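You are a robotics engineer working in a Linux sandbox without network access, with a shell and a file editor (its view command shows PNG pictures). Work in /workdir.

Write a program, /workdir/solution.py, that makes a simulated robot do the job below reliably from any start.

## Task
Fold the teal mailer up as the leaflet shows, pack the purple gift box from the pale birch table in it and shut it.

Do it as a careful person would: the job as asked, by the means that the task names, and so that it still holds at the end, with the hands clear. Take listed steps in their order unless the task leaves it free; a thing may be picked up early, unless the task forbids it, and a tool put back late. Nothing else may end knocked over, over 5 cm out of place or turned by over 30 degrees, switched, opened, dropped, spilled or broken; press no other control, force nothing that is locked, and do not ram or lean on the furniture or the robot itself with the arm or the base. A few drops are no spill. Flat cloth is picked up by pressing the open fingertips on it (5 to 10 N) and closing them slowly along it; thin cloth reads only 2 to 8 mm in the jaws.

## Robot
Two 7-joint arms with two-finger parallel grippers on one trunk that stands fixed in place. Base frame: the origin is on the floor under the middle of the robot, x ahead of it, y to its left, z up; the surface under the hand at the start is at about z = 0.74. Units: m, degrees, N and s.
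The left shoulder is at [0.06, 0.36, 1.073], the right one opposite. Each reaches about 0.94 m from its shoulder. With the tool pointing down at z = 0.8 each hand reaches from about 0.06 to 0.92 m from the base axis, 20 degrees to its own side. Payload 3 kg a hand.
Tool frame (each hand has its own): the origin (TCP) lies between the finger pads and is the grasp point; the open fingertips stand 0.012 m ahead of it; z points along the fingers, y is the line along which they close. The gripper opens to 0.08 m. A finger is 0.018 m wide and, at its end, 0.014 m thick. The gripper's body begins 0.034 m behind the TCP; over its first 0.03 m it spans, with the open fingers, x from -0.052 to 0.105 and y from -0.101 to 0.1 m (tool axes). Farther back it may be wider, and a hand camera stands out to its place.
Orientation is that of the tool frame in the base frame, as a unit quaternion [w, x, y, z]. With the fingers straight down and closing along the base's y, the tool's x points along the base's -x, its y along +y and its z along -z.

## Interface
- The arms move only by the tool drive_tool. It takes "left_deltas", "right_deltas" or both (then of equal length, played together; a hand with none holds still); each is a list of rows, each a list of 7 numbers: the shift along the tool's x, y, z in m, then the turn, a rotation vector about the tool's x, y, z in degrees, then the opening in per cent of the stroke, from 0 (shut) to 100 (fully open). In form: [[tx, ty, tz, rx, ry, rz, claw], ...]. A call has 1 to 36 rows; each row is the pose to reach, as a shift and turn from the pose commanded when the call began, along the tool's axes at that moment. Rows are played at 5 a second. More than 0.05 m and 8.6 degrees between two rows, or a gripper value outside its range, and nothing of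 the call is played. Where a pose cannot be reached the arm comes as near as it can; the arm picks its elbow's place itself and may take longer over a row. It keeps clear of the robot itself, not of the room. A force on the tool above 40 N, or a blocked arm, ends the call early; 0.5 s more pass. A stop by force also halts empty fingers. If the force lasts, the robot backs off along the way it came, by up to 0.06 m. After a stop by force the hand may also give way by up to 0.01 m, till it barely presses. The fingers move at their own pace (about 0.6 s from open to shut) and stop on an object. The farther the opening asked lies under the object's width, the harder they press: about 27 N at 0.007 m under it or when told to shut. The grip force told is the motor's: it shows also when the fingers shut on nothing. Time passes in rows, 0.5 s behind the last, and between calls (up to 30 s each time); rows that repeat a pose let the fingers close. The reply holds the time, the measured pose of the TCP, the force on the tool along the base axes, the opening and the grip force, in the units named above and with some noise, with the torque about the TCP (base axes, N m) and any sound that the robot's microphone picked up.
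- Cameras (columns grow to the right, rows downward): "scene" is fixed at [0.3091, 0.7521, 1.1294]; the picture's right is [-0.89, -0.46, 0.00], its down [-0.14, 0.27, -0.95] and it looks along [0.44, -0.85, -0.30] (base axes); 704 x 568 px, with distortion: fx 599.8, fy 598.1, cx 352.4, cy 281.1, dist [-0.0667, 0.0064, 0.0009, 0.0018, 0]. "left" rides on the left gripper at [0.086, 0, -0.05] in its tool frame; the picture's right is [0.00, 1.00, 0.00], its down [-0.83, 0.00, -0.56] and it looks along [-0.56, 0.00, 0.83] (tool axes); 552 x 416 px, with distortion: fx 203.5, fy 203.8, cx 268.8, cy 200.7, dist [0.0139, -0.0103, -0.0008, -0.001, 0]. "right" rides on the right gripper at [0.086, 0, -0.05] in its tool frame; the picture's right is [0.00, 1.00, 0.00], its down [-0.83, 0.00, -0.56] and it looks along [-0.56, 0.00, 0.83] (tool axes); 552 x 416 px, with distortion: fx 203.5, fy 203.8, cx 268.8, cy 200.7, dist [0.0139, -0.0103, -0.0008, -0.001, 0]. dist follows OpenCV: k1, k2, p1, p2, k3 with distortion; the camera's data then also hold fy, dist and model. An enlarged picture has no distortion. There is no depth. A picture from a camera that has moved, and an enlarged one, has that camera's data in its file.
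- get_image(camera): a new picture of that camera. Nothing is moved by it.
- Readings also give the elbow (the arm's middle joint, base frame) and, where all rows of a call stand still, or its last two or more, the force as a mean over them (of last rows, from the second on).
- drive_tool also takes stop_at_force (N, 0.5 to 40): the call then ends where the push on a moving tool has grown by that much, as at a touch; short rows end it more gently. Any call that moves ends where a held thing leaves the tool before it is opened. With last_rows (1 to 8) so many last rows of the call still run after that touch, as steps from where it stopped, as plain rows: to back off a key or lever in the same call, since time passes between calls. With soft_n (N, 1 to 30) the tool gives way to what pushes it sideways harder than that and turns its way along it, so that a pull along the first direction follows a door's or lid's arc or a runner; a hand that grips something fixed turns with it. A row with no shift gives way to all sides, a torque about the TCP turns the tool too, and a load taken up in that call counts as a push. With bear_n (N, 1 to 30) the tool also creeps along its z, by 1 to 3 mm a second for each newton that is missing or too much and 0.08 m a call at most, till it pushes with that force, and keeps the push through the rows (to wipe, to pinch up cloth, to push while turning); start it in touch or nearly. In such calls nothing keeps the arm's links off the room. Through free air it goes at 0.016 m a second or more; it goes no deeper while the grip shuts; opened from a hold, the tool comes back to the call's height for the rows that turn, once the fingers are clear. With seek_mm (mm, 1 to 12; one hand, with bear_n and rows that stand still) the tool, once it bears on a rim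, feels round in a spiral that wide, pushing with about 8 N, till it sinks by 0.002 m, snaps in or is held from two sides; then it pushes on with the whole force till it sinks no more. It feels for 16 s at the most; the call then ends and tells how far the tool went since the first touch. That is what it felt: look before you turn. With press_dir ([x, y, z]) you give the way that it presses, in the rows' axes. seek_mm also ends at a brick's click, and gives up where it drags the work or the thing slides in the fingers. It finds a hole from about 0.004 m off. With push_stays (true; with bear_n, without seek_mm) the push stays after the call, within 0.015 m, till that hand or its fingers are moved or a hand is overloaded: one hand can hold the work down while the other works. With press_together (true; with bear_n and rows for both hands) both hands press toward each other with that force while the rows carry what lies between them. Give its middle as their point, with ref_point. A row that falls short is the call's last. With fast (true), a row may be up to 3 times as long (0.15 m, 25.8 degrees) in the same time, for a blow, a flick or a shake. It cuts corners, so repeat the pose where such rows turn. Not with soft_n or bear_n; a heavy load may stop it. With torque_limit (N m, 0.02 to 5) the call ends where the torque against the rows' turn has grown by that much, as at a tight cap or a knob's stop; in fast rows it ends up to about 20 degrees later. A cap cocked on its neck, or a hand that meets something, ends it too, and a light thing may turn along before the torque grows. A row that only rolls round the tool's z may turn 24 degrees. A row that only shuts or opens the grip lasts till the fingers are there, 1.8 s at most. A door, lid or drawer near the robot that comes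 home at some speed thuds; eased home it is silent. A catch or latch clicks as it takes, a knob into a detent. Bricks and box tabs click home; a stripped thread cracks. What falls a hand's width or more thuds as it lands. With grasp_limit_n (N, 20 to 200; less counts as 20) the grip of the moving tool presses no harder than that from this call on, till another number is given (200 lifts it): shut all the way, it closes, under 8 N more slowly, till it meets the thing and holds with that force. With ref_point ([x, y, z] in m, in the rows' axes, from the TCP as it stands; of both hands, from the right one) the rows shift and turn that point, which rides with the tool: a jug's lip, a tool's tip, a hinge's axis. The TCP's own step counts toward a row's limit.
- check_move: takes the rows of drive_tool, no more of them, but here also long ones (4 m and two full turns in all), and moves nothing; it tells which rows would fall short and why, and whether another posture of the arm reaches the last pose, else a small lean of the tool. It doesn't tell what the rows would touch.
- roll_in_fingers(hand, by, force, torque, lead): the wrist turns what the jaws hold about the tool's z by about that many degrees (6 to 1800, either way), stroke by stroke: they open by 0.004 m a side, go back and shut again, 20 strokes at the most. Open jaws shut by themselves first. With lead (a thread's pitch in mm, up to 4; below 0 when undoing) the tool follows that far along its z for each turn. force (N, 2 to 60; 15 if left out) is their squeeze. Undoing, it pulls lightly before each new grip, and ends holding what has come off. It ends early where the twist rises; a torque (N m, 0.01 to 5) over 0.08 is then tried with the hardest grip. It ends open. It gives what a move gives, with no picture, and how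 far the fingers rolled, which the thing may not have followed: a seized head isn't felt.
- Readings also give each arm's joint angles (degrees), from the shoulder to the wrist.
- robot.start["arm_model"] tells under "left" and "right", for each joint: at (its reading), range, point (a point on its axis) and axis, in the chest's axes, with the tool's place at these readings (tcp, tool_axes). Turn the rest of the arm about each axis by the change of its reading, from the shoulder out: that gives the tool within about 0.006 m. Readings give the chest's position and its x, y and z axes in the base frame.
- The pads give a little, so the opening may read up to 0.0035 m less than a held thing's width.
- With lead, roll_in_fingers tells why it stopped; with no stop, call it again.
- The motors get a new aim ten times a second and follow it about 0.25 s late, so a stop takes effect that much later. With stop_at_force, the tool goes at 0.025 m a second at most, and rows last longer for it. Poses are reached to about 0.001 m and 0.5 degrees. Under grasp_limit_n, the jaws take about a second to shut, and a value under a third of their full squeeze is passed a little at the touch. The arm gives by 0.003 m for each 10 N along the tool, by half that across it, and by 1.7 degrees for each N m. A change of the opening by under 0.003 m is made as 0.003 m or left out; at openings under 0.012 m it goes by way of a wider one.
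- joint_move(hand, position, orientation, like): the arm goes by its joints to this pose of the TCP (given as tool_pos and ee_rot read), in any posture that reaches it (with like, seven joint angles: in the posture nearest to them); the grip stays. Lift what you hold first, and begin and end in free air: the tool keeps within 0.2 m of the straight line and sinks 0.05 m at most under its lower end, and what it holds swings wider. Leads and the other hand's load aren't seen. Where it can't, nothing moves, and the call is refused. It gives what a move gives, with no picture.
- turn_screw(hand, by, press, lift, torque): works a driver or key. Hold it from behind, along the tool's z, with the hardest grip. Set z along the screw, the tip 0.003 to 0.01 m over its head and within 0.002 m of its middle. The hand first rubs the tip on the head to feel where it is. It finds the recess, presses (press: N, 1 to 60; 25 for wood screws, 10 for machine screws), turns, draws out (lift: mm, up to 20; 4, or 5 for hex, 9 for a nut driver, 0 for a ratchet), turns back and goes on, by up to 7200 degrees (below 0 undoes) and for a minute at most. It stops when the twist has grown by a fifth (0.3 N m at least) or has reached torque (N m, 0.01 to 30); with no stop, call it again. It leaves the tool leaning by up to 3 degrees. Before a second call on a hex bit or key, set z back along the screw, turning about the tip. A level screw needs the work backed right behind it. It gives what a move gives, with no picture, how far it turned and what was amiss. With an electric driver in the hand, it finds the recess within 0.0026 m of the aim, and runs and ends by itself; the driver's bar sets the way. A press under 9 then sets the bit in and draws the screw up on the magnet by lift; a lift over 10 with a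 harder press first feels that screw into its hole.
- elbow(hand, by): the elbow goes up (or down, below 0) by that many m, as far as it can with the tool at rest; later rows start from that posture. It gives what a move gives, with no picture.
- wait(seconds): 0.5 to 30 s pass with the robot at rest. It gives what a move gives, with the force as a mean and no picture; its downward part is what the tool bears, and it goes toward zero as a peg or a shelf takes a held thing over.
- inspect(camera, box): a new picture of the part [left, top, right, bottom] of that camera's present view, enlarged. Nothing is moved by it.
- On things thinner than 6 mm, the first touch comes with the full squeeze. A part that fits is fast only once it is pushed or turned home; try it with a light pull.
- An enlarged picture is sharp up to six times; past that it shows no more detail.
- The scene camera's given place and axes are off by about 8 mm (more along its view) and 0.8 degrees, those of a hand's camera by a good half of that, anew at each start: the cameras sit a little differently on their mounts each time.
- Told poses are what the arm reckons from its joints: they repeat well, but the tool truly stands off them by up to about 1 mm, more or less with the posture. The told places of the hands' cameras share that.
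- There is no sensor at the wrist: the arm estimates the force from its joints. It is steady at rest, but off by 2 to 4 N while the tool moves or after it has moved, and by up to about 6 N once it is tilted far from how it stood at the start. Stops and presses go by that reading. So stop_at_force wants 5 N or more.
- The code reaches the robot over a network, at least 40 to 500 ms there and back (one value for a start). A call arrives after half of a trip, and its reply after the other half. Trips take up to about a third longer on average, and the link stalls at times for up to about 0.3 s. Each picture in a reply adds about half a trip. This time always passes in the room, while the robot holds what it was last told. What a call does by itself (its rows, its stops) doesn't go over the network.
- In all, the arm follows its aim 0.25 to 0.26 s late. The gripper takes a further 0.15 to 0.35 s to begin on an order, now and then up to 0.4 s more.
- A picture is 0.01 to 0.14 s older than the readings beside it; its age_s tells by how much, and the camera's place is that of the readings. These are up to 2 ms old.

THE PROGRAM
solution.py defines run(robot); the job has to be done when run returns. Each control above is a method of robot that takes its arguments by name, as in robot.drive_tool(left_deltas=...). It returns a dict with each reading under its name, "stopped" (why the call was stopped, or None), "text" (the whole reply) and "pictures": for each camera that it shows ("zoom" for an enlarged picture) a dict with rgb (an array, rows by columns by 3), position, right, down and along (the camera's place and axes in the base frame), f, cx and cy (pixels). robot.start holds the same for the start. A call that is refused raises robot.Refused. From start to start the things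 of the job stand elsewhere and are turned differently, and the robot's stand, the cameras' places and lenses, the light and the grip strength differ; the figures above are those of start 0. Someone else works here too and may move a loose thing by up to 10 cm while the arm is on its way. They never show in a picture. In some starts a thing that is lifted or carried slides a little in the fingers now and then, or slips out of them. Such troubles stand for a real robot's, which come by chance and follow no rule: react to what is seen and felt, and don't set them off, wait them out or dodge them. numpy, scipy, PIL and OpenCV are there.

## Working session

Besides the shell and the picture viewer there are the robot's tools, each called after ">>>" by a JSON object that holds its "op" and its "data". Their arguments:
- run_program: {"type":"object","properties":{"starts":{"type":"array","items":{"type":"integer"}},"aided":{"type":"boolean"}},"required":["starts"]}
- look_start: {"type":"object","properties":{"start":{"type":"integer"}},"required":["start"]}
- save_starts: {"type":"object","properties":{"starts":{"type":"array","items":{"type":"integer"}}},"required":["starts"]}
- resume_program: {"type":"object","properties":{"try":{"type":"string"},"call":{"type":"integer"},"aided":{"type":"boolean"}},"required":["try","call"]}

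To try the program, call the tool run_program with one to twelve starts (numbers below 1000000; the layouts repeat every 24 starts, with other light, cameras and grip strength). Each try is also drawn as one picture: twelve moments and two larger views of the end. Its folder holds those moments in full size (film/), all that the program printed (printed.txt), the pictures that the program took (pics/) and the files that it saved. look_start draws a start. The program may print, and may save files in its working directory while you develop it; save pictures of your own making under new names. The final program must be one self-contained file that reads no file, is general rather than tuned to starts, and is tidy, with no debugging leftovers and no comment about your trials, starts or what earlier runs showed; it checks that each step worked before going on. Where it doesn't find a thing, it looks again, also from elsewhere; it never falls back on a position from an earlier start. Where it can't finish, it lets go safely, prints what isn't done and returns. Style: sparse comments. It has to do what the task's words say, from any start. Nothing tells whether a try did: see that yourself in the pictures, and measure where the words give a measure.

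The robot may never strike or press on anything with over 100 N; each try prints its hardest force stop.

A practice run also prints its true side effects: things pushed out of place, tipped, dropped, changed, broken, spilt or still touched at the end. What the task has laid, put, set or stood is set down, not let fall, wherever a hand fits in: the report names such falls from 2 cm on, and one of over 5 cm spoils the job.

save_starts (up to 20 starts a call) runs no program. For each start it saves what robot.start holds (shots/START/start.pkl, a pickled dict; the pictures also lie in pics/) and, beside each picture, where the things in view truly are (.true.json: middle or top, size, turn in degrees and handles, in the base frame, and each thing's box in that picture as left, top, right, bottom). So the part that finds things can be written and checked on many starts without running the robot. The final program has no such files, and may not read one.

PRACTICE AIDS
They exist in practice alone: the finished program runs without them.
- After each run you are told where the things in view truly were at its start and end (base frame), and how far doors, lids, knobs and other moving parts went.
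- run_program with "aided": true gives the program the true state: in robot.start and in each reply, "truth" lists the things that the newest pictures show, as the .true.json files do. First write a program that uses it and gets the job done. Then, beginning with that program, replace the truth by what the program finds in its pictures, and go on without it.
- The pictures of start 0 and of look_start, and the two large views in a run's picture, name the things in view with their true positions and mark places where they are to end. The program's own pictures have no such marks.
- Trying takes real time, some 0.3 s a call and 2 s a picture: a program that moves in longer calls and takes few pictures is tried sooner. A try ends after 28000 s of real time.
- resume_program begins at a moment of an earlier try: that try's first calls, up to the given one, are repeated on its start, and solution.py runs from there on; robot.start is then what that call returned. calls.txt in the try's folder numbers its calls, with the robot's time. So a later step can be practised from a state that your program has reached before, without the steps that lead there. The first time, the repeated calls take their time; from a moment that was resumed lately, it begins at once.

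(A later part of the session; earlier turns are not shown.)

>>> {"op": "resume_program", "data": {"try": "096_start113", "call": 215, "aided": true}}

```text
start 113: the program ran to its end; ended at 796 s after 102 calls; force stops 0; side effects: none; picture: runs/100_start113/film.png
truly, at the start (base frame, m): teal mailer middle [0.65, 0.157, 0.741], turned -63.0 degrees; gift box middle [0.627, -0.122, 0.75], turned 35.0 degrees; teal mailer inside top [0.654, 0.159, 0.742], turned -63.0 degrees; gift box middle [0.69, -0.28, 0.75], turned 3.0 degrees; teal mailer right inner wall middle [0.722, 0.019, 0.741], turned to 0.0 degrees (shut 90.0, open 0.0); teal mailer right front ear middle [0.635, 0.031, 0.741], turned to -0.0 degrees (shut 90.0, open 0.0); teal mailer right wall top middle [0.711, 0.04, 0.741], turned to 0.0 degrees (shut 90.0, open 0.0); teal mailer left inner wall middle [0.578, 0.296, 0.741], turned to 0.0 degrees (shut 90.0, open 0.0); teal mailer left wall top middle [0.589, 0.275, 0.741], turned to 0.0 degrees (shut 90.0, open 0.0); teal mailer left front ear middle [0.538, 0.217, 0.741], turned to -0.0 degrees (shut 90.0, open 0.0); teal mailer right outer wall middle [0.7, 0.061, 0.741], turned to -0.0 degrees (shut 90.0, open 0.0); teal mailer left outer wall middle [0.6, 0.253, 0.741], turned to -0.0 degrees (shut 90.0, open 0.0); teal mailer left back ear middle [0.665, 0.283, 0.741], turned to 0.0 degrees (shut 90.0, open 0.0); gift box middle [0.69, 0.4, 0.75], turned 5.0 degrees; teal mailer right back ear middle [0.762, 0.097, 0.741], turned to 0.0 degrees (shut 90.0, open 0.0); teal mailer front wall middle [0.586, 0.124, 0.741], turned to 0.0 degrees (shut 90.0, open 0.0)
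truly, at the end (base frame, m): teal mailer middle [0.583, -0.017, 0.741], turned -84.0 degrees; gift box middle [0.583, -0.018, 0.752], turned 96.0 degrees; teal mailer inside top [0.587, -0.016, 0.742], turned -84.0 degrees; teal mailer right wall top middle [0.592, -0.1, 0.785], turned to 87.4 degrees (shut 90.0, open 0.0); teal mailer left wall top middle [0.574, 0.067, 0.785], turned to 94.7 degrees (shut 90.0, open 0.0); teal mailer right outer wall middle [0.592, -0.102, 0.763], turned to 89.4 degrees (shut 90.0, open 0.0); teal mailer right lid wing middle [0.589, -0.093, 0.767], turned to 94.2 degrees (shut 90.0, open 0.0); teal mailer right inner wall middle [0.591, -0.097, 0.764], turned to 91.7 degrees (shut 90.0, open 0.0); teal mailer left outer wall middle [0.574, 0.069, 0.763], turned to 89.4 degrees (shut 90.0, open 0.0); gift box middle [0.69, -0.28, 0.75], turned 3.0 degrees; teal mailer left inner wall middle [0.574, 0.064, 0.763], turned to 84.3 degrees (shut 90.0, open 0.0); teal mailer left lid wing middle [0.573, 0.057, 0.768], turned to 103.4 degrees (shut 90.0, open 0.0); teal mailer lid middle [0.583, -0.017, 0.783], turned to 91.3 degrees (shut 90.0, open 0.0); teal mailer front wall middle [0.532, -0.022, 0.763], turned to 89.4 degrees (shut 90.0, open 0.0); teal mailer tuck flap middle [0.534, -0.022, 0.762], turned to 88.1 degrees (shut 90.0, open 0.0); gift box middle [0.69, 0.4, 0.75], turned 5.0 degrees
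truly, parts that move: teal mailer right inner wall turns from 90 (shut) to 0 (open) degrees: 0 at the start, 0 to 91.7 on the way, 91.7 at the end; teal mailer right front ear turns from 90 (shut) to 0 (open) degrees: -0 at the start, -0 to 89.4 on the way, 89.4 at the end; teal mailer right wall top turns from 90 (shut) to 0 (open) degrees: 0 at the start, 0 to 87.4 on the way, 87.4 at the end; teal mailer left inner wall turns from 90 (shut) to 0 (open) degrees: 0 at the start, 0 to 84.3 on the way, 84.3 at the end; teal mailer left wall top turns from 90 (shut) to 0 (open) degrees: 0 at the start, 0 to 94.7 on the way, 94.7 at the end; teal mailer left front ear turns from 90 (shut) to 0 (open) degrees: -0 at the start, -0 to 89.4 on the way, 89.4 at the end; teal mailer right outer wall turns from 90 (shut) to 0 (open) degrees: -0 at the start, -0 to 90.6 on the way, 89.4 at the end; teal mailer left outer wall turns from 90 (shut) to 0 (open) degrees: -0 at the start, -0 to 90.5 on the way, 89.4 at the end
Done 99 796.0
```

```bash
cd /workdir; sed -E 's/F=\[[^]]*\] w=[0-9.]* g=[0-9.]* //g' runs/100_start113/log.txt | cut -c1-190 | sed -n 4,36p
```

```text
   look obs01 0.96 true=(0.579,-0.001,-90.0) err=(1.5,-0.2,-0.2) lid=-32/-31 lbe=89/89 lo=89/89 lt=95/89 li=84/89 rbe=89/89 ro=89/90 rt=87/89 ri=92/89
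   probe lid -32.217467782158
== bend the wings (call 7, t=556.6) STATE {'front': 89.0, 'back': 89.0, 'lid': -31.21747, 'left front ear': 89.0, 'left back ear': 89.0, 'left outer': 88.53933, 'left top': 89.0, 'left inner
#8 t=564.5 drive n=31 l p=[0.666  0.1462 0.837 ] q=[-47  77  61 100  19  50  94] r p=[ 0.6648 -0.1492  0.8372] q=[-47  76  61 101  19  50  94] 
#9 t=567.8 drive n=9 l p=[0.6662 0.1041 0.8377] q=[-43  78  62 100  20  47  94] r p=[ 0.6647 -0.1068  0.8369] q=[-43  77  62 100  20  46  94] 
#10 t=573.9 drive n=25 l p=[0.6658 0.1461 0.8368] q=[-46  75  59 100  22  51  92] r p=[ 0.6646 -0.1493  0.8369] q=[-46  75  60 101  22  50  91] 
#11 t=580.1 drive n=28 l p=[0.5193 0.2497 1.0407] q=[-90  64 107 141 -58  60  -9] r p=[ 0.519  -0.2503  1.0407] q=[-91  64 107 141 -57  60  -9] 
#14 t=582.9 drive n=8 l p=[0.4595 0.0204 1.0201] q=[-62  20 107 135 -49  46  78] 
#16 t=585.7 drive n=10 l p=[0.5198 0.2506 1.0397] q=[-90  64 107 141 -58  60  -9] r p=[ 0.5194 -0.2496  1.0405] q=[-90  63 107 141 -57  60  -9] 
   look obs02 0.97 true=(0.581,-0.002,-90.0) err=(1.9,-0.2,-0.0) fro=90/89 lid=-32/-31 lfe=89/89 lbe=89/89 lw=22/22 lo=89/89 lt=95/89 li=84/89 rbe=89/89 rw=22/24 ro=89/90 rt=87/89 ri=92/89
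== fold the right wing (call 18, t=585.7) STATE {'front': 89.0, 'back': 89.0, 'lid': -30.80141, 'left front ear': 89.0, 'left back ear': 89.0, 'left wing': 22.44821, 'left outer': 88.53933, 
#19 t=590.0 drive n=14 l p=[0.566  0.0924 0.8007] q=[-52  78  63 124 -90  23  -6] 
#20 t=591.9 drive n=6 l p=[0.5661 0.092  0.7961] q=[-52  78  62 124 -91  22  -6] 
#21 t=598.7 drive n=31 r p=[ 0.6689 -0.1549  0.814 ] q=[-42  73  56  96  15  54  96] 
#22 t=599.8 drive n=1 r p=[ 0.6688 -0.1351  0.8146] q=[-40  73  56  96  16  52  96] 
#23 t=603.6 drive n=16 r p=[ 0.6507 -0.0961  0.8258] q=[-38  72  58 100  18  47  96] 
#24 t=607.4 drive n=16 r p=[ 0.6572 -0.0691  0.8244] q=[-35  74  58  97  17  47  98] 
#25 t=611.5 drive n=17 r p=[ 0.6386 -0.1298  0.8338] q=[-44  69  58 105  18  49  95] 
#26 t=617.9 drive n=28 l p=[0.5192 0.2495 1.0399] q=[-90  64 107 141 -57  60  -9] r p=[ 0.5192 -0.2498  1.0402] q=[-91  63 107 141 -57  59 -10] 
#29 t=621.0 drive n=8 l p=[0.4597 0.0196 1.0202] q=[-63  19 108 136 -48  45  77] 
#31 t=623.8 drive n=10 l p=[0.5191 0.2497 1.0399] q=[-91  64 107 141 -57  59  -9] r p=[ 0.5193 -0.2498  1.0402] q=[-90  64 107 141 -58  60  -9] 
   look obs03 0.96 true=(0.584,-0.001,-88.0) err=(1.6,0.1,-0.1) fro=90/89 lid=-31/-28 lbe=89/89 lw=22/22 lo=89/89 lt=95/89 li=84/89 rfe=89/89 rbe=89/89 rw=94/94 ro=89/90 rt=87/89 ri=92/89
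== fold the left wing and the tuck flap (call 33, t=623.8) STATE {'front': 89.0, 'back': 89.0, 'lid': -27.67208, 'left front ear': 89.0, 'left back ear': 89.0, 'left wing': 22.44821, 'left o
#34 t=628.1 drive n=14 r p=[ 0.5713 -0.0962  0.8008] q=[-52  78  64 124 -87  24 -12] 
#35 t=629.9 drive n=6 r p=[ 0.5718 -0.0952  0.7958] q=[-52  79  63 123 -87  23 -12] 
#36 t=636.7 drive n=31 l p=[0.6652 0.1541 0.8159] q=[-44  73  57 100  16  49  94] 
#37 t=637.8 drive n=1 l p=[0.6662 0.1345 0.8163] q=[-42  73  58 100  16  47  94] 
#38 t=641.6 drive n=16 l p=[0.6481 0.0952 0.8262] q=[-40  72  59 104  18  42  94] 
#39 t=645.4 drive n=16 l p=[0.6555 0.0683 0.825 ] q=[-37  74  59 100  18  42  95] 
#40 t=648.3 drive n=11 r p=[ 0.5188 -0.2504  1.0399] q=[-91  63 107 141 -57  59 -10] 
#41 t=650.7 drive n=9 l p=[0.6331 0.0642 0.8286] q=[-44  76  65 115  11  19  73] 
#42 t=654.1 drive n=14 r p=[0.6777 0.0225 0.9561] q=[-21  68  76  85 -57  67 -36] 
#43 t=655.1 drive n=1 r p=[0.6779 0.0229 0.9255] q=[-21  70  75  86 -60  65 -35] 
```

```bash
cd /workdir && cat build.sh && ./build.sh && wc solution.py src/*.py && python3 -c "import ast;ast.parse(open('solution.py').read())" && cat src/a_motion.py
```

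```text
#!/bin/sh
# build.sh [extra dev files]: without arguments the final program
cd /workdir; { cat src/a_motion.py; printf '\n\n'; cat src/b_vision.py; printf '\n\n'; cat src/c_job.py; for f in "$@"; do cat dev/$f.py; done; } > solution.py; python3 -c "compile(open('solution.py').read(),'s','exec')"
  1300   7746  65233 solution.py
   218   1036   8426 src/a_motion.py
   363   2220  18275 src/b_vision.py
   715   4490  38528 src/c_job.py
  2596  15492 130462 total
"""Fold the teal mailer, pack the purple gift box in it and shut the lid.

The mailer's frame has its origin under the middle of the base, y towards the lid and z up.
A pose is (TCP position, tool axes, opening). Lengths are in metres, angles in degrees.
"""
import re
from contextlib import suppress
from functools import partial

import cv2
import numpy as np
from scipy.spatial.transform import Rotation

TABLE = 0.74
X, Y, Z = np.eye(3)
HANDS = {-1: "left", 1: "right"}
TIP, HALF_FINGER, FINGER = 0.012, 0.009, 0.0135
INNER_TIP = np.array([-HALF_FINGER, 0, TIP])
OUTER_TIP = np.array([HALF_FINGER, 0, TIP])
HEEL = np.array([-0.052, 0, -0.046])
SHOULDERS = {"left": np.array([0.06, 0.36, 1.073]), "right": np.array([0.06, -0.36, 1.073])}
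ELBOW_OUT = [-83, 51, 98, 137, -57, 68, 50]
TRAVEL_Z = TABLE + 0.24
SET_TIME = 7


class Setback(Exception):
    """A move did not go as planned; the step may be tried again."""


class Unfinished(Exception):
    """The job cannot be completed."""


def sin(angle):
    return np.sin(np.radians(angle))


def cos(angle):
    return np.cos(np.radians(angle))


def wrap(angle, period=360):
    return (angle + period / 2) % period - period / 2


def norm(vector):
    return float(np.linalg.norm(vector))


def vec(*parts):
    return np.array(parts, float)


def turn(vector):
    return Rotation.from_rotvec(np.radians(vector)).as_matrix()


def swing(first, second, angle):
    return first * cos(angle) + second * sin(angle)


def axes(fingers, camera_side):
    z = fingers / norm(fingers)
    x = camera_side - z * (camera_side @ z)
    x = x / norm(x)
    return np.column_stack([x, np.cross(z, x), z])


def leaning(side, angle):
    """Fingers down, with the wrist and the camera tipped towards the given side."""
    side = side / norm(side)
    return axes(-swing(Z, side, angle), side)


def spin_between(tool, goal):
    """The turn from one orientation to another; near half a turn it goes the way that keeps the wrist off its stop."""
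    spin = np.degrees(Rotation.from_matrix(tool.T @ goal).as_rotvec())
    if norm(spin) < 140:
        return spin
    return max(spin, spin * (1 - 360 / norm(spin)), key=lambda way: np.trace(axes(-Z, -X).T @ tool @ turn(way / 2)))


def touching(point, tool, part, opening=0.0):
    """The pose that puts a part of the hand at a point."""
    return point - tool @ part, tool, opening


def standing(point, tool, opening=0.0):
    """The pose that puts the lowest edge of the fingertips at a point."""
    return touching(point, tool, Z * TIP - vec(HALF_FINGER, FINGER, 0) * np.sign(tool[2].round(2)), opening)


def shifted(pose, by, opening=None):
    return pose[0] + by, pose[1], pose[2] if opening is None else opening


def stretch(hand, pose):
    """How far the wrist is from the shoulder in a pose."""
    fingers = pose[1][:, 2]
    wrist = pose[0] - fingers * 0.21 - SHOULDERS[hand]
    return np.hypot(wrist @ fingers, norm(np.cross(wrist, fingers)) - 0.088)


def within_reach(hand, pose):
    return stretch(hand, pose) < 0.7


class Frame:
    def __init__(self, x, y, yaw):
        self.origin, self.yaw, self.axes = vec(x, y, TABLE), yaw, turn(Z * yaw)

    def point(self, local):
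        return self.origin + local @ self.axes.T

    def local(self, point):
        return (point - self.origin) @ self.axes

    def pose(self, local):
        return self.point(local[0]), self.axes @ local[1], local[2]

    def child(self, x, y, yaw):
        return Frame(*self.point(vec(x, y, 0))[:2], self.yaw + yaw)


class Arms:
    """Keeps each hand's aim apart from the pose that the robot has as commanded, which a stop resets."""

    def __init__(self, robot):
        self.robot, self.reply = robot, robot.start
        self.aim = {hand: self.measured(hand) for hand in HANDS.values()}
        self.commanded, self.posture, self.clicks = dict(self.aim), {}, 0

    def measured(self, hand):
        w, x, y, z = self.reply[hand + "_ee_rot"]
        return vec(*self.reply[hand + "_tool_pos"]), Rotation.from_quat([x, y, z, w]).as_matrix(), self.opening(hand)

    def opening(self, hand):
        return self.reply[hand + "_width"]

    def gripping(self, hand):
        return self.reply[hand + "_finger_force"] > 8

    def force(self, hand):
        return vec(*self.reply[hand + "_wrist_force"])

    def _rows(self, hand, way, step, twist):
        rows, (start, tool, _) = [], self.commanded[hand]
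        for end, end_tool, opening in way:
            spin = spin_between(tool, end_tool)
            count = max(1, int(np.ceil(max(norm(end - start) / step, norm(spin) / twist) - 1e-6)))
            rows += [(start + (end - start) * t, tool @ turn(spin * t), opening) for t in np.arange(1, count + 1) / count]
            start, tool = end, end_tool
        return rows

    def _deltas(self, hand, rows):
        start, tool, _ = self.commanded[hand]
        return [[*(tool.T @ (p - start)).tolist(), *np.degrees(Rotation.from_matrix(tool.T @ r).as_rotvec()).tolist(),
                 float(np.clip(opening / 0.0008, 0, 100))] for p, r, opening in rows]

    def move(self, ways, step=0.04, twist=8.0, carrying=False, **options):
        """Take each hand through its poses."""
        restore = {hand: [pose] for hand, pose in self.aim.items() if pose is not self.commanded[hand]}
        rows = {hand: self._rows(hand, way, step, twist) for hand, way in {**restore, **ways}.items()}
        count = max(map(len, rows.values()))
        rows = {hand: r + r[-1:] * (count - len(r)) for hand, r in rows.items()}
        for first in range(0, count, 36):
            part = {hand: r[first:first + 36] for hand, r in rows.items()}
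            self.reply = self.robot.drive_tool(**{hand + "_deltas": self._deltas(hand, r) for hand, r in part.items()}, **options)
            self.clicks += "click" in self.reply["text"]
            stopped = self.reply["stopped"] or ("out of reach" if "out of reach" in self.reply["text"] else None)
            if stopped:
                self.posture = {}
                self.commanded = {hand: shifted(self.measured(hand), 0, 0.0 if self.gripping(hand) else None) for hand in self.aim}
                self.aim.update({hand: self.commanded[hand] for hand in ways})
                slip = re.search(r"row (\d+).*left the tool", stopped)
                if carrying or not slip:
                    raise Setback(stopped)
                played = min(first + int(slip[1]), count - 1)
                return self.move({hand: r[played:] for hand, r in rows.items()}, step, twist, **options)
            for hand, r in part.items():
                self.aim[hand] = self.commanded[hand] = r[-1]

    def go(self, hand, *way, **options):
        self.move({hand: way}, **options)

    def over_to(self, hand, pose):
        """The way to a pose by the travelling height, slowing down at its end."""
        here = self.aim[hand]
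        above = [shifted(p, Z * max(0, TRAVEL_Z - p[0][2])) for p in (here, pose)]
        return [*above, above[1], shifted(pose, Z * 0.012), shifted(pose, Z * 0.003), pose]

    def grip(self, hand, opening, **options):
        self.go(hand, *[shifted(self.aim[hand], 0, opening)] * 6, **options)

    def pause(self, seconds):
        self.reply = self.robot.wait(seconds=seconds)

    def settle(self, hand, pose):
        """Reach a pose with the elbow out, so that the arms keep clear of each other; a way is not always found at once."""
        x, y, z, w = Rotation.from_matrix(pose[1]).as_quat()
        for _ in range(12):
            with suppress(self.robot.Refused):
                self.reply = self.robot.joint_move(hand=hand, position=pose[0].tolist(), orientation=[w, x, y, z], like=ELBOW_OUT)
                self.aim[hand] = self.commanded[hand] = pose[0], pose[1], self.aim[hand][2]
                self.posture[hand] = vec(*self.reply[hand + "_joint angles"])
                return
        raise Unfinished(f"the {hand} arm found no way to its working posture")

    def retire(self, poses):
        try:
            self.move({hand: self.over_to(hand, pose)[:2] + [pose] for hand, pose in poses.items()})
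        except Setback:
            if min(self.aim[hand][0][2] for hand in poses) < TRAVEL_Z - 0.02:
                raise
        for hand, pose in poses.items():
            if hand not in self.posture or np.abs(self.reply[hand + "_joint angles"] - self.posture[hand]).max() > 15:
                self.settle(hand, pose)
```

```bash
cd /workdir && cat src/c_job.py | head -420
```

```text
# Hand poses, in the mailer's frame.
def on_card(x, y, tool, opening=0.0):
    return touching(vec(x, y, CARD), tool, OUTER_TIP, opening)


def on_side_wall(side, x, y, z, tool, opening=0.0):
    return touching(vec(side * x, y, z), tool, Z * TIP, opening)


def behind(hinge, out, angle, radius, tool, part=INNER_TIP):
    """A part of the hand against the underside of a flap that is raised by an angle."""
    return touching(hinge + swing(out, Z, angle) * radius + swing(out, Z, angle - 90) * CARD / 2, tool, part)


def lifting(hinge, out, angle, length, lean):
    """The finger's flank lifts a flap by its edge, until the fingertip can take over."""
    tool = leaning(out, lean)
    if angle + lean > 90:
        return behind(hinge, out, angle, length - 0.008, tool)
    return touching(hinge + swing(out, Z, angle) * length + tool[:, 2] * 0.008, tool, INNER_TIP)


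def behind_ear(side, end, wall, angle, height, gap=0.0):
    out, back = X * side, Y * end
    inward = swing(back, Z, wall + 90)
    point = (out * 0.0835 + back * BASE_Y + Z * CARD / 2 + swing(back, Z, wall) * height
             + swing(out, inward, angle) * 0.036 + swing(out, inward, angle - 90) * (CARD / 2 + gap))
    heading = np.clip(angle - 25, -10, 85 if end > 0 else 65)
    tool = leaning(swing(out, -back, heading), 22)
    return touching(point, tool, INNER_TIP + Y * FINGER * np.sign(tool[:, 1] @ swing(out, -back, heading + 90)))


def astride(side, x, z, lean, opening):
    return vec(side * x, -0.005, z), axes(swing(X * side, Z, 270 - lean), -Y), opening


def rolling(side, wall, roll, lean, radius=0.036, opening=0.03):
    """The inner finger of an open hand on the side flap, whose end is rolled over the outer wall."""
    flap = wall + roll
    steps = ((wall, WALL), (wall + roll / 2, 0.0047), (flap, radius), (flap - 90, CARD / 2), (270 - lean, -TIP),
             (-lean, opening / 2 + (FINGER if flap + lean <= 180 else 0)))
    x, _, z = vec(BASE_X, 0, CARD / 2) + sum(swing(X, Z, angle) * length for angle, length in steps)
    return astride(side, x, z, lean, opening)


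def rolling_up(side, wall):
    """From a flap that is raised but still straight to an upright wall with its end rolled over."""
    return ([rolling(side, angle, 0, 30) for angle in np.linspace(wall, 90, 12)]
            + [rolling(side, 90, roll, np.interp(roll, [0, 70], [30, 15])) for roll in np.linspace(0, 74, 11)]
            + [rolling(side, 90, roll, np.interp(roll, [76, 130], [15, 0]), np.interp(roll, [76, 115], [0.0225, 0.026]))
               for roll in np.linspace(76, 116, 8)])


def righting(side):
    """The same for a flap that has sprung back half rolled: the outer finger pushes its corner."""
    def at(wall, lean, opening):
        x, _, z = X * (BASE_X + CARD / 2) + swing(X, Z, wall) * WALL - swing(X, Z, -lean) * opening / 2
        return astride(side, x, z + 0.003, lean, opening)

    return ([at(wall, 28, 0.08) for wall in np.linspace(35, 90, 10)]
            + [at(90, 28, opening) for opening in np.linspace(0.08, 0.031, 9)]
            + [at(90, lean, 0.031) for lean in np.linspace(28, 4, 7)])


def closing_wall(side):
    """The jaws close on the double wall while the inner finger slides down it."""
    poses = []
    for t in np.linspace(0, 1, 14):
        roll, lean, radius = 122 + 52 * t, 2 - 12 * t, 0.028 + 0.008 * t
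        poses.append(rolling(side, 90, roll, lean, radius, min(0.03, 0.0065 + radius * sin(roll) - 0.018 * sin(lean))))
    return poses


def bearing(side, z, opening, tilt=0):
    """Astride the double wall and tipped, so that the palm meets its top before the fingers meet the base."""
    return vec(side * 0.0833, 0, z), turn(-Y * side * tilt) @ turn(X * 22) @ axes(-Z, -Y), opening


def over_base(x, y, z, opening=0.0):
    return vec(x, y, z), axes(-Z, X), opening


def lid_way(angle):
    """The direction of a lid that is tipped from upright towards the front."""
    return swing(Z, -Y, angle)


def behind_lid(point, lean, opening):
    """The tip of the rear finger's pad at a point."""
    return touching(point + lid_way(lean + 90) * opening / 2, axes(-lid_way(lean), X), Z * TIP, opening)


class LidFlap:
    """A wing or the tuck flap, folded between the jaws: the rear finger pushes it over onto the lid."""

    def __init__(self, hand, hinge, out, inward, length, tool):
        self.hand, self.hinge, self.out, self.inward, self.length, self.tool = hand, hinge, out, inward, length, tool

    def jaws(self, along, pad, opening=0.034):
        return touching(self.hinge + self.out * along + self.inward * (pad - opening / 2), self.tool, OUTER_TIP, opening)

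    def bending(self, most):
        poses = []
        for angle in np.linspace(95, most, 10):
            radius = self.length - np.interp(angle, [90, 150], [0.011, 0.008])
            pad = radius * sin(angle) + CARD / 2
            poses.append(self.jaws(radius * cos(angle), pad, pad + np.interp(angle, [100, 140], [0.0095, 0.002])))
        return poses

    def flattened(self):
        return self.jaws(0.006 - self.length, CARD, 0)

    def leaving(self, along):
        return [self.jaws(along, 0.037, 0.04), self.jaws(along + 0.02, 0.046, 0.048), self.jaws(0.035, 0.046, 0.048)]


def wing_flap(side, lid):
    out, up = X * side, lid_way(lid)
    return LidFlap(HANDS[side], LID_HINGE + out * LID_X + up * 0.047, out, lid_way(lid + 90), WING, axes(-swing(up, out, 66), -out))


def tuck_flap():
    return LidFlap("right", LID_HINGE + Z * LID_LENGTH - X * 0.015, Z, -Y, TUCK, axes(-swing(Z, X, 15), X))


OVERVIEWS = [(0.52, 0.26), (0.6, 0.34), (0.44, 0.2)]
FROM_FRONT = vec(-0.02, 0.02, 0.28), leaning(-X, 20), 0.08
FROM_SIDE = vec(0.04, 0.16, 0.135), leaning(Y, 25), 0.08
RESTING = {"front": 84, "back": 77}
BLANK_MIDDLE = vec(0, 0.05, 0)
DRAG_SPOTS = [vec(side * x, y, CARD) for side in HANDS for x, y in (
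    (0.155, 0), (0.11, 0), (0.105, 0.072), (0.105, -0.072), (0.045, -0.07),
    (0.08, 0.155), (0.035, 0.205), (0.04, 0.1), (0.02, 0.03))]
DRAG_TOOLS = {hand: [turn(-Y * lean) @ leaning(-Y * side, 8.5) for lean in (0, 15)] for side, hand in HANDS.items()}


class Job:
    def __init__(self, robot):
        self.robot, self.arms = robot, Arms(robot)
        self.start_views = {hand: View(robot.start["pictures"][hand], hand, self.arms.aim[hand]) for hand in HANDS.values()}
        self.state = dict.fromkeys(CREASES, 0.0)
        self.gift = self.room = self.station = self.parking = None

    @property
    def box(self):
        return frame_of(self.state)

    @property
    def lid(self):
        return self.state["back"] + self.state["lid"] - 90

    @property
    def viewpoints(self):
        return {hand: self.station.pose((vec(0.04, -side * 0.25, 0.3), leaning(swing(-X, -Y * side, 60), 20), 0.08))
                for side, hand in HANDS.items()}

    # Looking

    def view(self, hand, points=None):
        """A picture from a hand's camera, enlarged on some points if there are any."""
        pose, start = self.arms.measured(hand), self.start_views[hand]
        if points is None:
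            return View(self.robot.get_image(camera=hand)["pictures"][hand], hand, pose)
        pixels = start.project(start.tcp + (points - pose[0]) @ pose[1] @ start.tool.T, self.state)
        size = start.size * min(1, ((np.ptp(pixels, axis=0) + 36) / start.size).max())
        corner = np.clip((pixels.min(0) + pixels.max(0) - size) / 2, 0, start.size - size)
        box = [int(value) for value in (*corner, *(corner + size))]
        return View(self.robot.inspect(camera=hand, box=box)["pictures"]["zoom"], hand, pose)

    def views(self, points=None):
        return [self.view(hand, points) for hand in HANDS.values()]

    def overview(self, ahead, aside):
        """Pictures of the whole table, taken with the fingers straight down."""
        self.arms.retire({hand: (vec(ahead, 0.04 - side * aside, TABLE + 0.29), axes(-Z, -X), 0.0) for side, hand in HANDS.items()})
        return self.views()

    def find(self, views, faces, colour, area, state, shade=0.0):
        """Search the table for a thing by its colour, which may be weaker by some shade at its outline; None if it is not there."""
        plan, tracker = Plan(views, state), Tracker(faces, lambda rgb: colour(rgb) + shade, views)
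        middle = corners_of(faces({**state, "x": 0, "y": 0, "yaw": 0})).mean(0)
        guesses = [{**state, **dict(zip(PLACE, (*(patch.mean(0) - turn(Z * yaw) @ middle)[:2], yaw)))}
                   for patch in plan.patches(plan.share(lambda rgb: colour(rgb) > 0) > 0.4, area)[:2] for yaw in range(0, 360, 10)]
        if not guesses:
            return None
        found = [tracker.search(guess, {"x": 0.01, "y": 0.01, "yaw": 5}) for guess in sorted(guesses, key=tracker.overlap)[-3:]]
        return tracker.refine(max(found, key=tracker.overlap), {"x": 0.02, "y": 0.02, "yaw": 10})

    def survey(self):
        """Find the blank, the gift and the table's edge, and choose where to work."""
        views = []
        for place in OVERVIEWS:
            views += self.overview(*place)
            plan, blank = Plan(views, self.state), self.find(views, mailer_faces, tealness, 0.015, self.state)
            self.look_for_gift(views)
            edge = blank and plan.near_edge(frame_of(blank).point(BLANK_MIDDLE)[0])
            if edge and self.gift:
                break
        else:
            raise Unfinished("the mailer, the gift box or the table's edge was not found")
        self.state, self.room = blank, plan.room(edge)
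        self.station = max((edge.child(0, y, 0) for y in np.arange(0, 0.17, 0.01)),
                           key=lambda frame: min(self.room(frame.point(vec(0.1, 0.05, 0))), 0.21))
        self.parking = max((self.station.child(0.075, y, -90) for y in np.arange(-0.38, -0.3, 0.01)),
                           key=lambda frame: min(self.room(frame.origin), 0.08))

    def calibrate(self):
        """Learn how the cameras sit on the hands from several views of the flat blank, then measure the edge again."""
        outline, views, wide = corners_of(mailer_faces(self.state)), [], []
        for side, hand in HANDS.items():
            for yaw in (115, 60, 0):
                towards = swing(-X, -Y * side, yaw)
                self.arms.go(hand, (self.box.point(BLANK_MIDDLE) + towards * 0.08 - Y * side * 0.08 + Z * 0.25,
                                    axes(-Z, towards), 0.08))
                views.append(self.view(hand, outline))
            wide.append(self.view(hand))
            self.arms.retire(self.viewpoints)
        mounts = {key: spread for keys in MOUNT.values() for key, spread in zip(keys, [0.005] * 3 + [0.7] * 3)}
        tracker = Tracker(mailer_faces, tealness, views + self.views(outline))
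        self.state = tracker.refine(self.state, {"x": 0.01, "y": 0.01, "yaw": 2, **mounts})
        edge = Plan(wide, self.state).near_edge(self.station.origin[0] + 0.03)
        if edge:
            self.station = edge.child(0, edge.local(self.station.origin)[1], 0)

    def look(self, expected, vantage):
        """Measure the mailer again after a step that should have changed it as expected, but may have done so only in part."""
        try:
            self.arms.retire(self.viewpoints)
        except Setback:
            self.back_off()
            self.arms.retire(self.viewpoints)
        guesses = [{**self.state, **{key: value + (self.state[key] - value) * t for key, value in expected.items()}}
                   for t in (0, 0.45, 1)]
        for place in (None, *OVERVIEWS[:2]):
            if place:
                views = self.overview(*place)
                guesses = [self.find(views, mailer_faces, tealness, 0.008, guess) or guess for guess in guesses]
                self.arms.retire(self.viewpoints)
            outline = corners_of([face for guess in guesses for face in mailer_faces(guess)])
            views = self.views(outline)
            if vantage:
                self.arms.go("left", self.station.pose(vantage))
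                views.append(self.view("left", outline))
                self.arms.retire(self.viewpoints)
            state, cover = fit_mailer(views, guesses, expected)
            if cover > 0.85:
                self.state = state
                return
        raise Unfinished("the mailer was lost from sight")

    def look_for_gift(self, views):
        self.gift = self.find(views, gift_faces, purpleness, 0.0015, self.state, 0.05)

    # Common moves

    def play(self, hand, poses, **options):
        self.arms.go(hand, *map(self.box.pose, poses), **options)

    def reach(self, hand, pose):
        self.arms.go(hand, *self.arms.over_to(hand, self.box.pose(pose)))

    def hold(self, hand, pose, depth):
        self.reach(hand, shifted(pose, Z * 0.005))
        self.play(hand, [shifted(pose, -Z * depth)], step=0.002)
        if self.arms.force(hand)[2] < 3:
            raise Setback("the holding hand met nothing")

    def hold_wall(self, side, depth=0.007):
        self.hold(HANDS[side], on_side_wall(side, 0.088, -0.015, 0.0462, leaning(vec(side, -0.3, 0), 38)), depth)

    def draw_back(self, hand):
        pose = self.arms.aim[hand]
        self.arms.go(hand, shifted(pose, pose[1][:, 2] * -0.05), step=0.01)

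    def holds_gift(self):
        return self.arms.gripping("right") and abs(self.arms.opening("right") - GIFT[1]) < 0.006

    def back_off(self):
        """Put down what is held, let go and draw both hands back along their fingers."""
        if self.holds_gift():
            with suppress(Setback, self.robot.Refused):
                self.arms.go("right", shifted(self.arms.aim["right"], Z * (TABLE + 0.017 - self.arms.aim["right"][0][2])),
                             step=0.005, stop_at_force=10)
        for hand in reversed(HANDS.values()):
            with suppress(Setback, self.robot.Refused):
                if self.arms.aim[hand][0][2] < TRAVEL_Z - 0.02:
                    if self.arms.opening(hand) > 0.001:
                        self.arms.grip(hand, min(0.08, self.arms.opening(hand) + 0.012), grasp_limit_n=200)
                    self.draw_back(hand)

    def achieve(self, what, step, expected, done, tries=3, vantage=None):
        """Repeat a step until the pictures show that it worked."""
        for attempt in range(tries):
            try:
                foreseen = step(attempt)
            except Setback as setback:
                print(f"Setback while trying to {what}: {setback}")
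                self.back_off()
                foreseen = None
            self.look(foreseen or expected, vantage)
            if done():
                return
        raise Unfinished(f"could not {what}")

    def fold(self, what, step, angles, vantage=None):
        """A folding step: each crease has its usual angle and, if it is to be checked, the least that will do."""
        self.achieve(what, step, {crease: angle[0] for crease, angle in angles.items()},
                     lambda: all(self.state[crease] > angle[-1] for crease, angle in angles.items() if len(angle) > 1),
                     vantage=vantage)

    # Moving things about

    def stroke(self, contacts, middle, shift, spin, depth=0.003):
        """Drag what lies under the fingertips; each hand's contact is a point and the tool's axes."""
        def at(hand, t, height):
            point, tool = contacts[hand]
            return standing(middle + shift * t + turn(Z * spin * t) @ (point - middle) + Z * height, tool)

        self.arms.move({hand: self.arms.over_to(hand, at(hand, 0, 0.004)) for hand in contacts})
        self.arms.move({hand: [at(hand, 0, -depth)] for hand in contacts}, step=0.002)
        count = int((norm(shift) + 0.003 * abs(spin)) / 0.008) + 1
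        self.arms.move({hand: [at(hand, t, -depth) for t in np.arange(1, count + 1) / count] for hand in contacts})

    def drag_tracks(self, hand, middle, shift, spin):
        """The points on the blank that a hand can follow over the table, as their start, middle and end, each with a tool."""
        for spot in DRAG_SPOTS:
            track = np.array([middle + shift * t + turn(Z * spin * t) @ (self.box.point(spot) - middle) for t in (0, 0.5, 1)])
            tools = [tool for tool in DRAG_TOOLS[hand] if all(within_reach(hand, standing(point, tool)) for point in track)]
            if tools and self.station.local(track)[:, 0].min() > 0.02:
                yield track, tools[0]

    def drag_contacts(self, middle, shift, spin):
        """Where the hands press for a stroke: far apart, or with one hand alone if there is no turn to make."""
        tracks = {hand: list(self.drag_tracks(hand, middle, shift, spin)) for hand in HANDS.values()}
        pairs = [{"left": (left[0], left_tool), "right": (right[0], right_tool)} for left, left_tool in tracks["left"]
                 for right, right_tool in tracks["right"] if (left - right)[:, 1].min() > 0.17]
        if pairs or spin:
            return max(pairs, default=None,
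                       key=lambda p: norm(p["left"][0] - p["right"][0]) - norm(p["left"][0] + p["right"][0] - 2 * middle))
        spot, hand, tool = min(((track[0], hand, tool) for hand in tracks for track, tool in tracks[hand]),
                               key=lambda one: norm(one[0] - middle - shift * 0.4), default=[None] * 3)
        return hand and {hand: (spot, tool)}

    def drag_blank(self, goal):
        """One stroke towards the goal; large turns are made well on the table. Returns the place that it should lead to."""
        middle, spin = self.box.point(BLANK_MIDDLE), wrap(goal.yaw - self.box.yaw)
        shift = goal.point(BLANK_MIDDLE) - middle
        if abs(spin) > 20:
            shift += goal.axes[:, 0] * 0.07
            spin *= norm(shift) < 0.05
        shift, spin = shift * min(1.12, 0.1 / norm(shift)), np.clip(spin * 1.2, -42, 42)
        for shift, spin in ((shift, spin), (shift * 0.6, spin * 0.6), (shift * 0.35, spin * 0.35), (shift, 0), (shift * 0.5, 0)):
            contacts = self.drag_contacts(middle, shift, spin)
            if contacts:
                self.stroke(contacts, middle, shift, spin)
                yaw = self.box.yaw + 0.83 * spin
                return dict(zip(PLACE, (*(middle + 0.88 * shift - turn(Z * yaw) @ BLANK_MIDDLE)[:2], yaw)))
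        raise Unfinished("the blank is out of reach")

    def is_at(self, goal, tolerance=0.005):
        return abs(wrap(goal.yaw - self.box.yaw)) < 2.5 and norm(goal.local(self.box.origin) * vec(1, 0.4, 0)) < tolerance

    def place_blank(self, tolerance):
        """Bring the blank to the edge, so that a finger can get under the overhanging ends of its flaps."""
        goal = self.station.child(0.025, 0, 0)
        if not self.is_at(goal, tolerance):
            self.achieve("bring the blank to the table's edge", lambda _: self.drag_blank(goal), {},
                         lambda: self.is_at(goal, tolerance), 20)

    def let_go_of_wall(self, opening):
        """Open the left hand and dip it a little: if that takes force, the card is caught on a finger and is gripped anew."""
        held = self.arms.aim["left"]
        for _ in range(8):
            self.arms.grip("left", opening)
            free = self.arms.force("left")[2]
            self.arms.go("left", *[shifted(held, -Z * 0.004, opening)] * 2)
            if self.arms.force("left")[2] < free + 4:
                return
            self.arms.go("left", *[held] * 6)
        raise Setback("the front wall is caught on a finger")

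    def carry(self, depth, yaw):
        """Move the mailer by its front wall."""
        goal = self.station.child(depth, 0, yaw)
        grip = vec(0.03, -0.052, 0.039), axes(-Z, -X), 0.036

        def step(_):
            self.reach("left", grip)
            self.arms.grip("left", 0)
            lifted = shifted(grip, Z * 0.002, 0)
            self.arms.go("left", self.box.pose(lifted), goal.pose(lifted), goal.pose(shifted(grip, 0, 0)),
                         step=0.015, twist=6, carrying=True)
            self.let_go_of_wall(grip[2])

        if not self.is_at(goal):
            place = (*goal.origin[:2], self.box.yaw + wrap(goal.yaw - self.box.yaw))
            self.achieve("move the mailer", step, dict(zip(PLACE, place)), lambda: self.is_at(goal))

    def gift_grasp(self, gift, height, opening):
        along = gift.axes[:, 0] * np.sign(gift.axes[:, 0] @ vec(-0.3, -1, 0))
        return gift.origin + Z * height, axes(-Z, along), opening

    def drag_gift(self, gift):
        """Draw a gift that lies too far off towards the right arm, by the near part of its top."""
        contacts = []
        for hand in reversed(HANDS.values()):
            near = (SHOULDERS[hand] - gift.origin) * (X + Y)
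            spot = np.clip(gift.local(gift.origin + near * 0.03), 0.012 - GIFT / 2, GIFT / 2 - 0.012)
            top = gift.point(vec(*spot[:2], GIFT[2]))
            contacts += [(max(stretch(hand, standing(top, leaning(near, lean))), 0.69), hand, top, leaning(near, lean))
                         for lean in (20, 32)]
        _, hand, top, tool = min(contacts, key=lambda contact: contact[0])
        way = (SHOULDERS["right"] - gift.origin) * vec(1, 0.5, 0)
        self.stroke({hand: (top, tool)}, top, way / norm(way) * 0.07, 0, 0.002)

    def take_gift(self, height):
        """Grip the gift across its width; it is looked at again from just above, as it may have been moved.

        Returns how far from its middle it is held, where something else leaves no room for a finger.
        """
```

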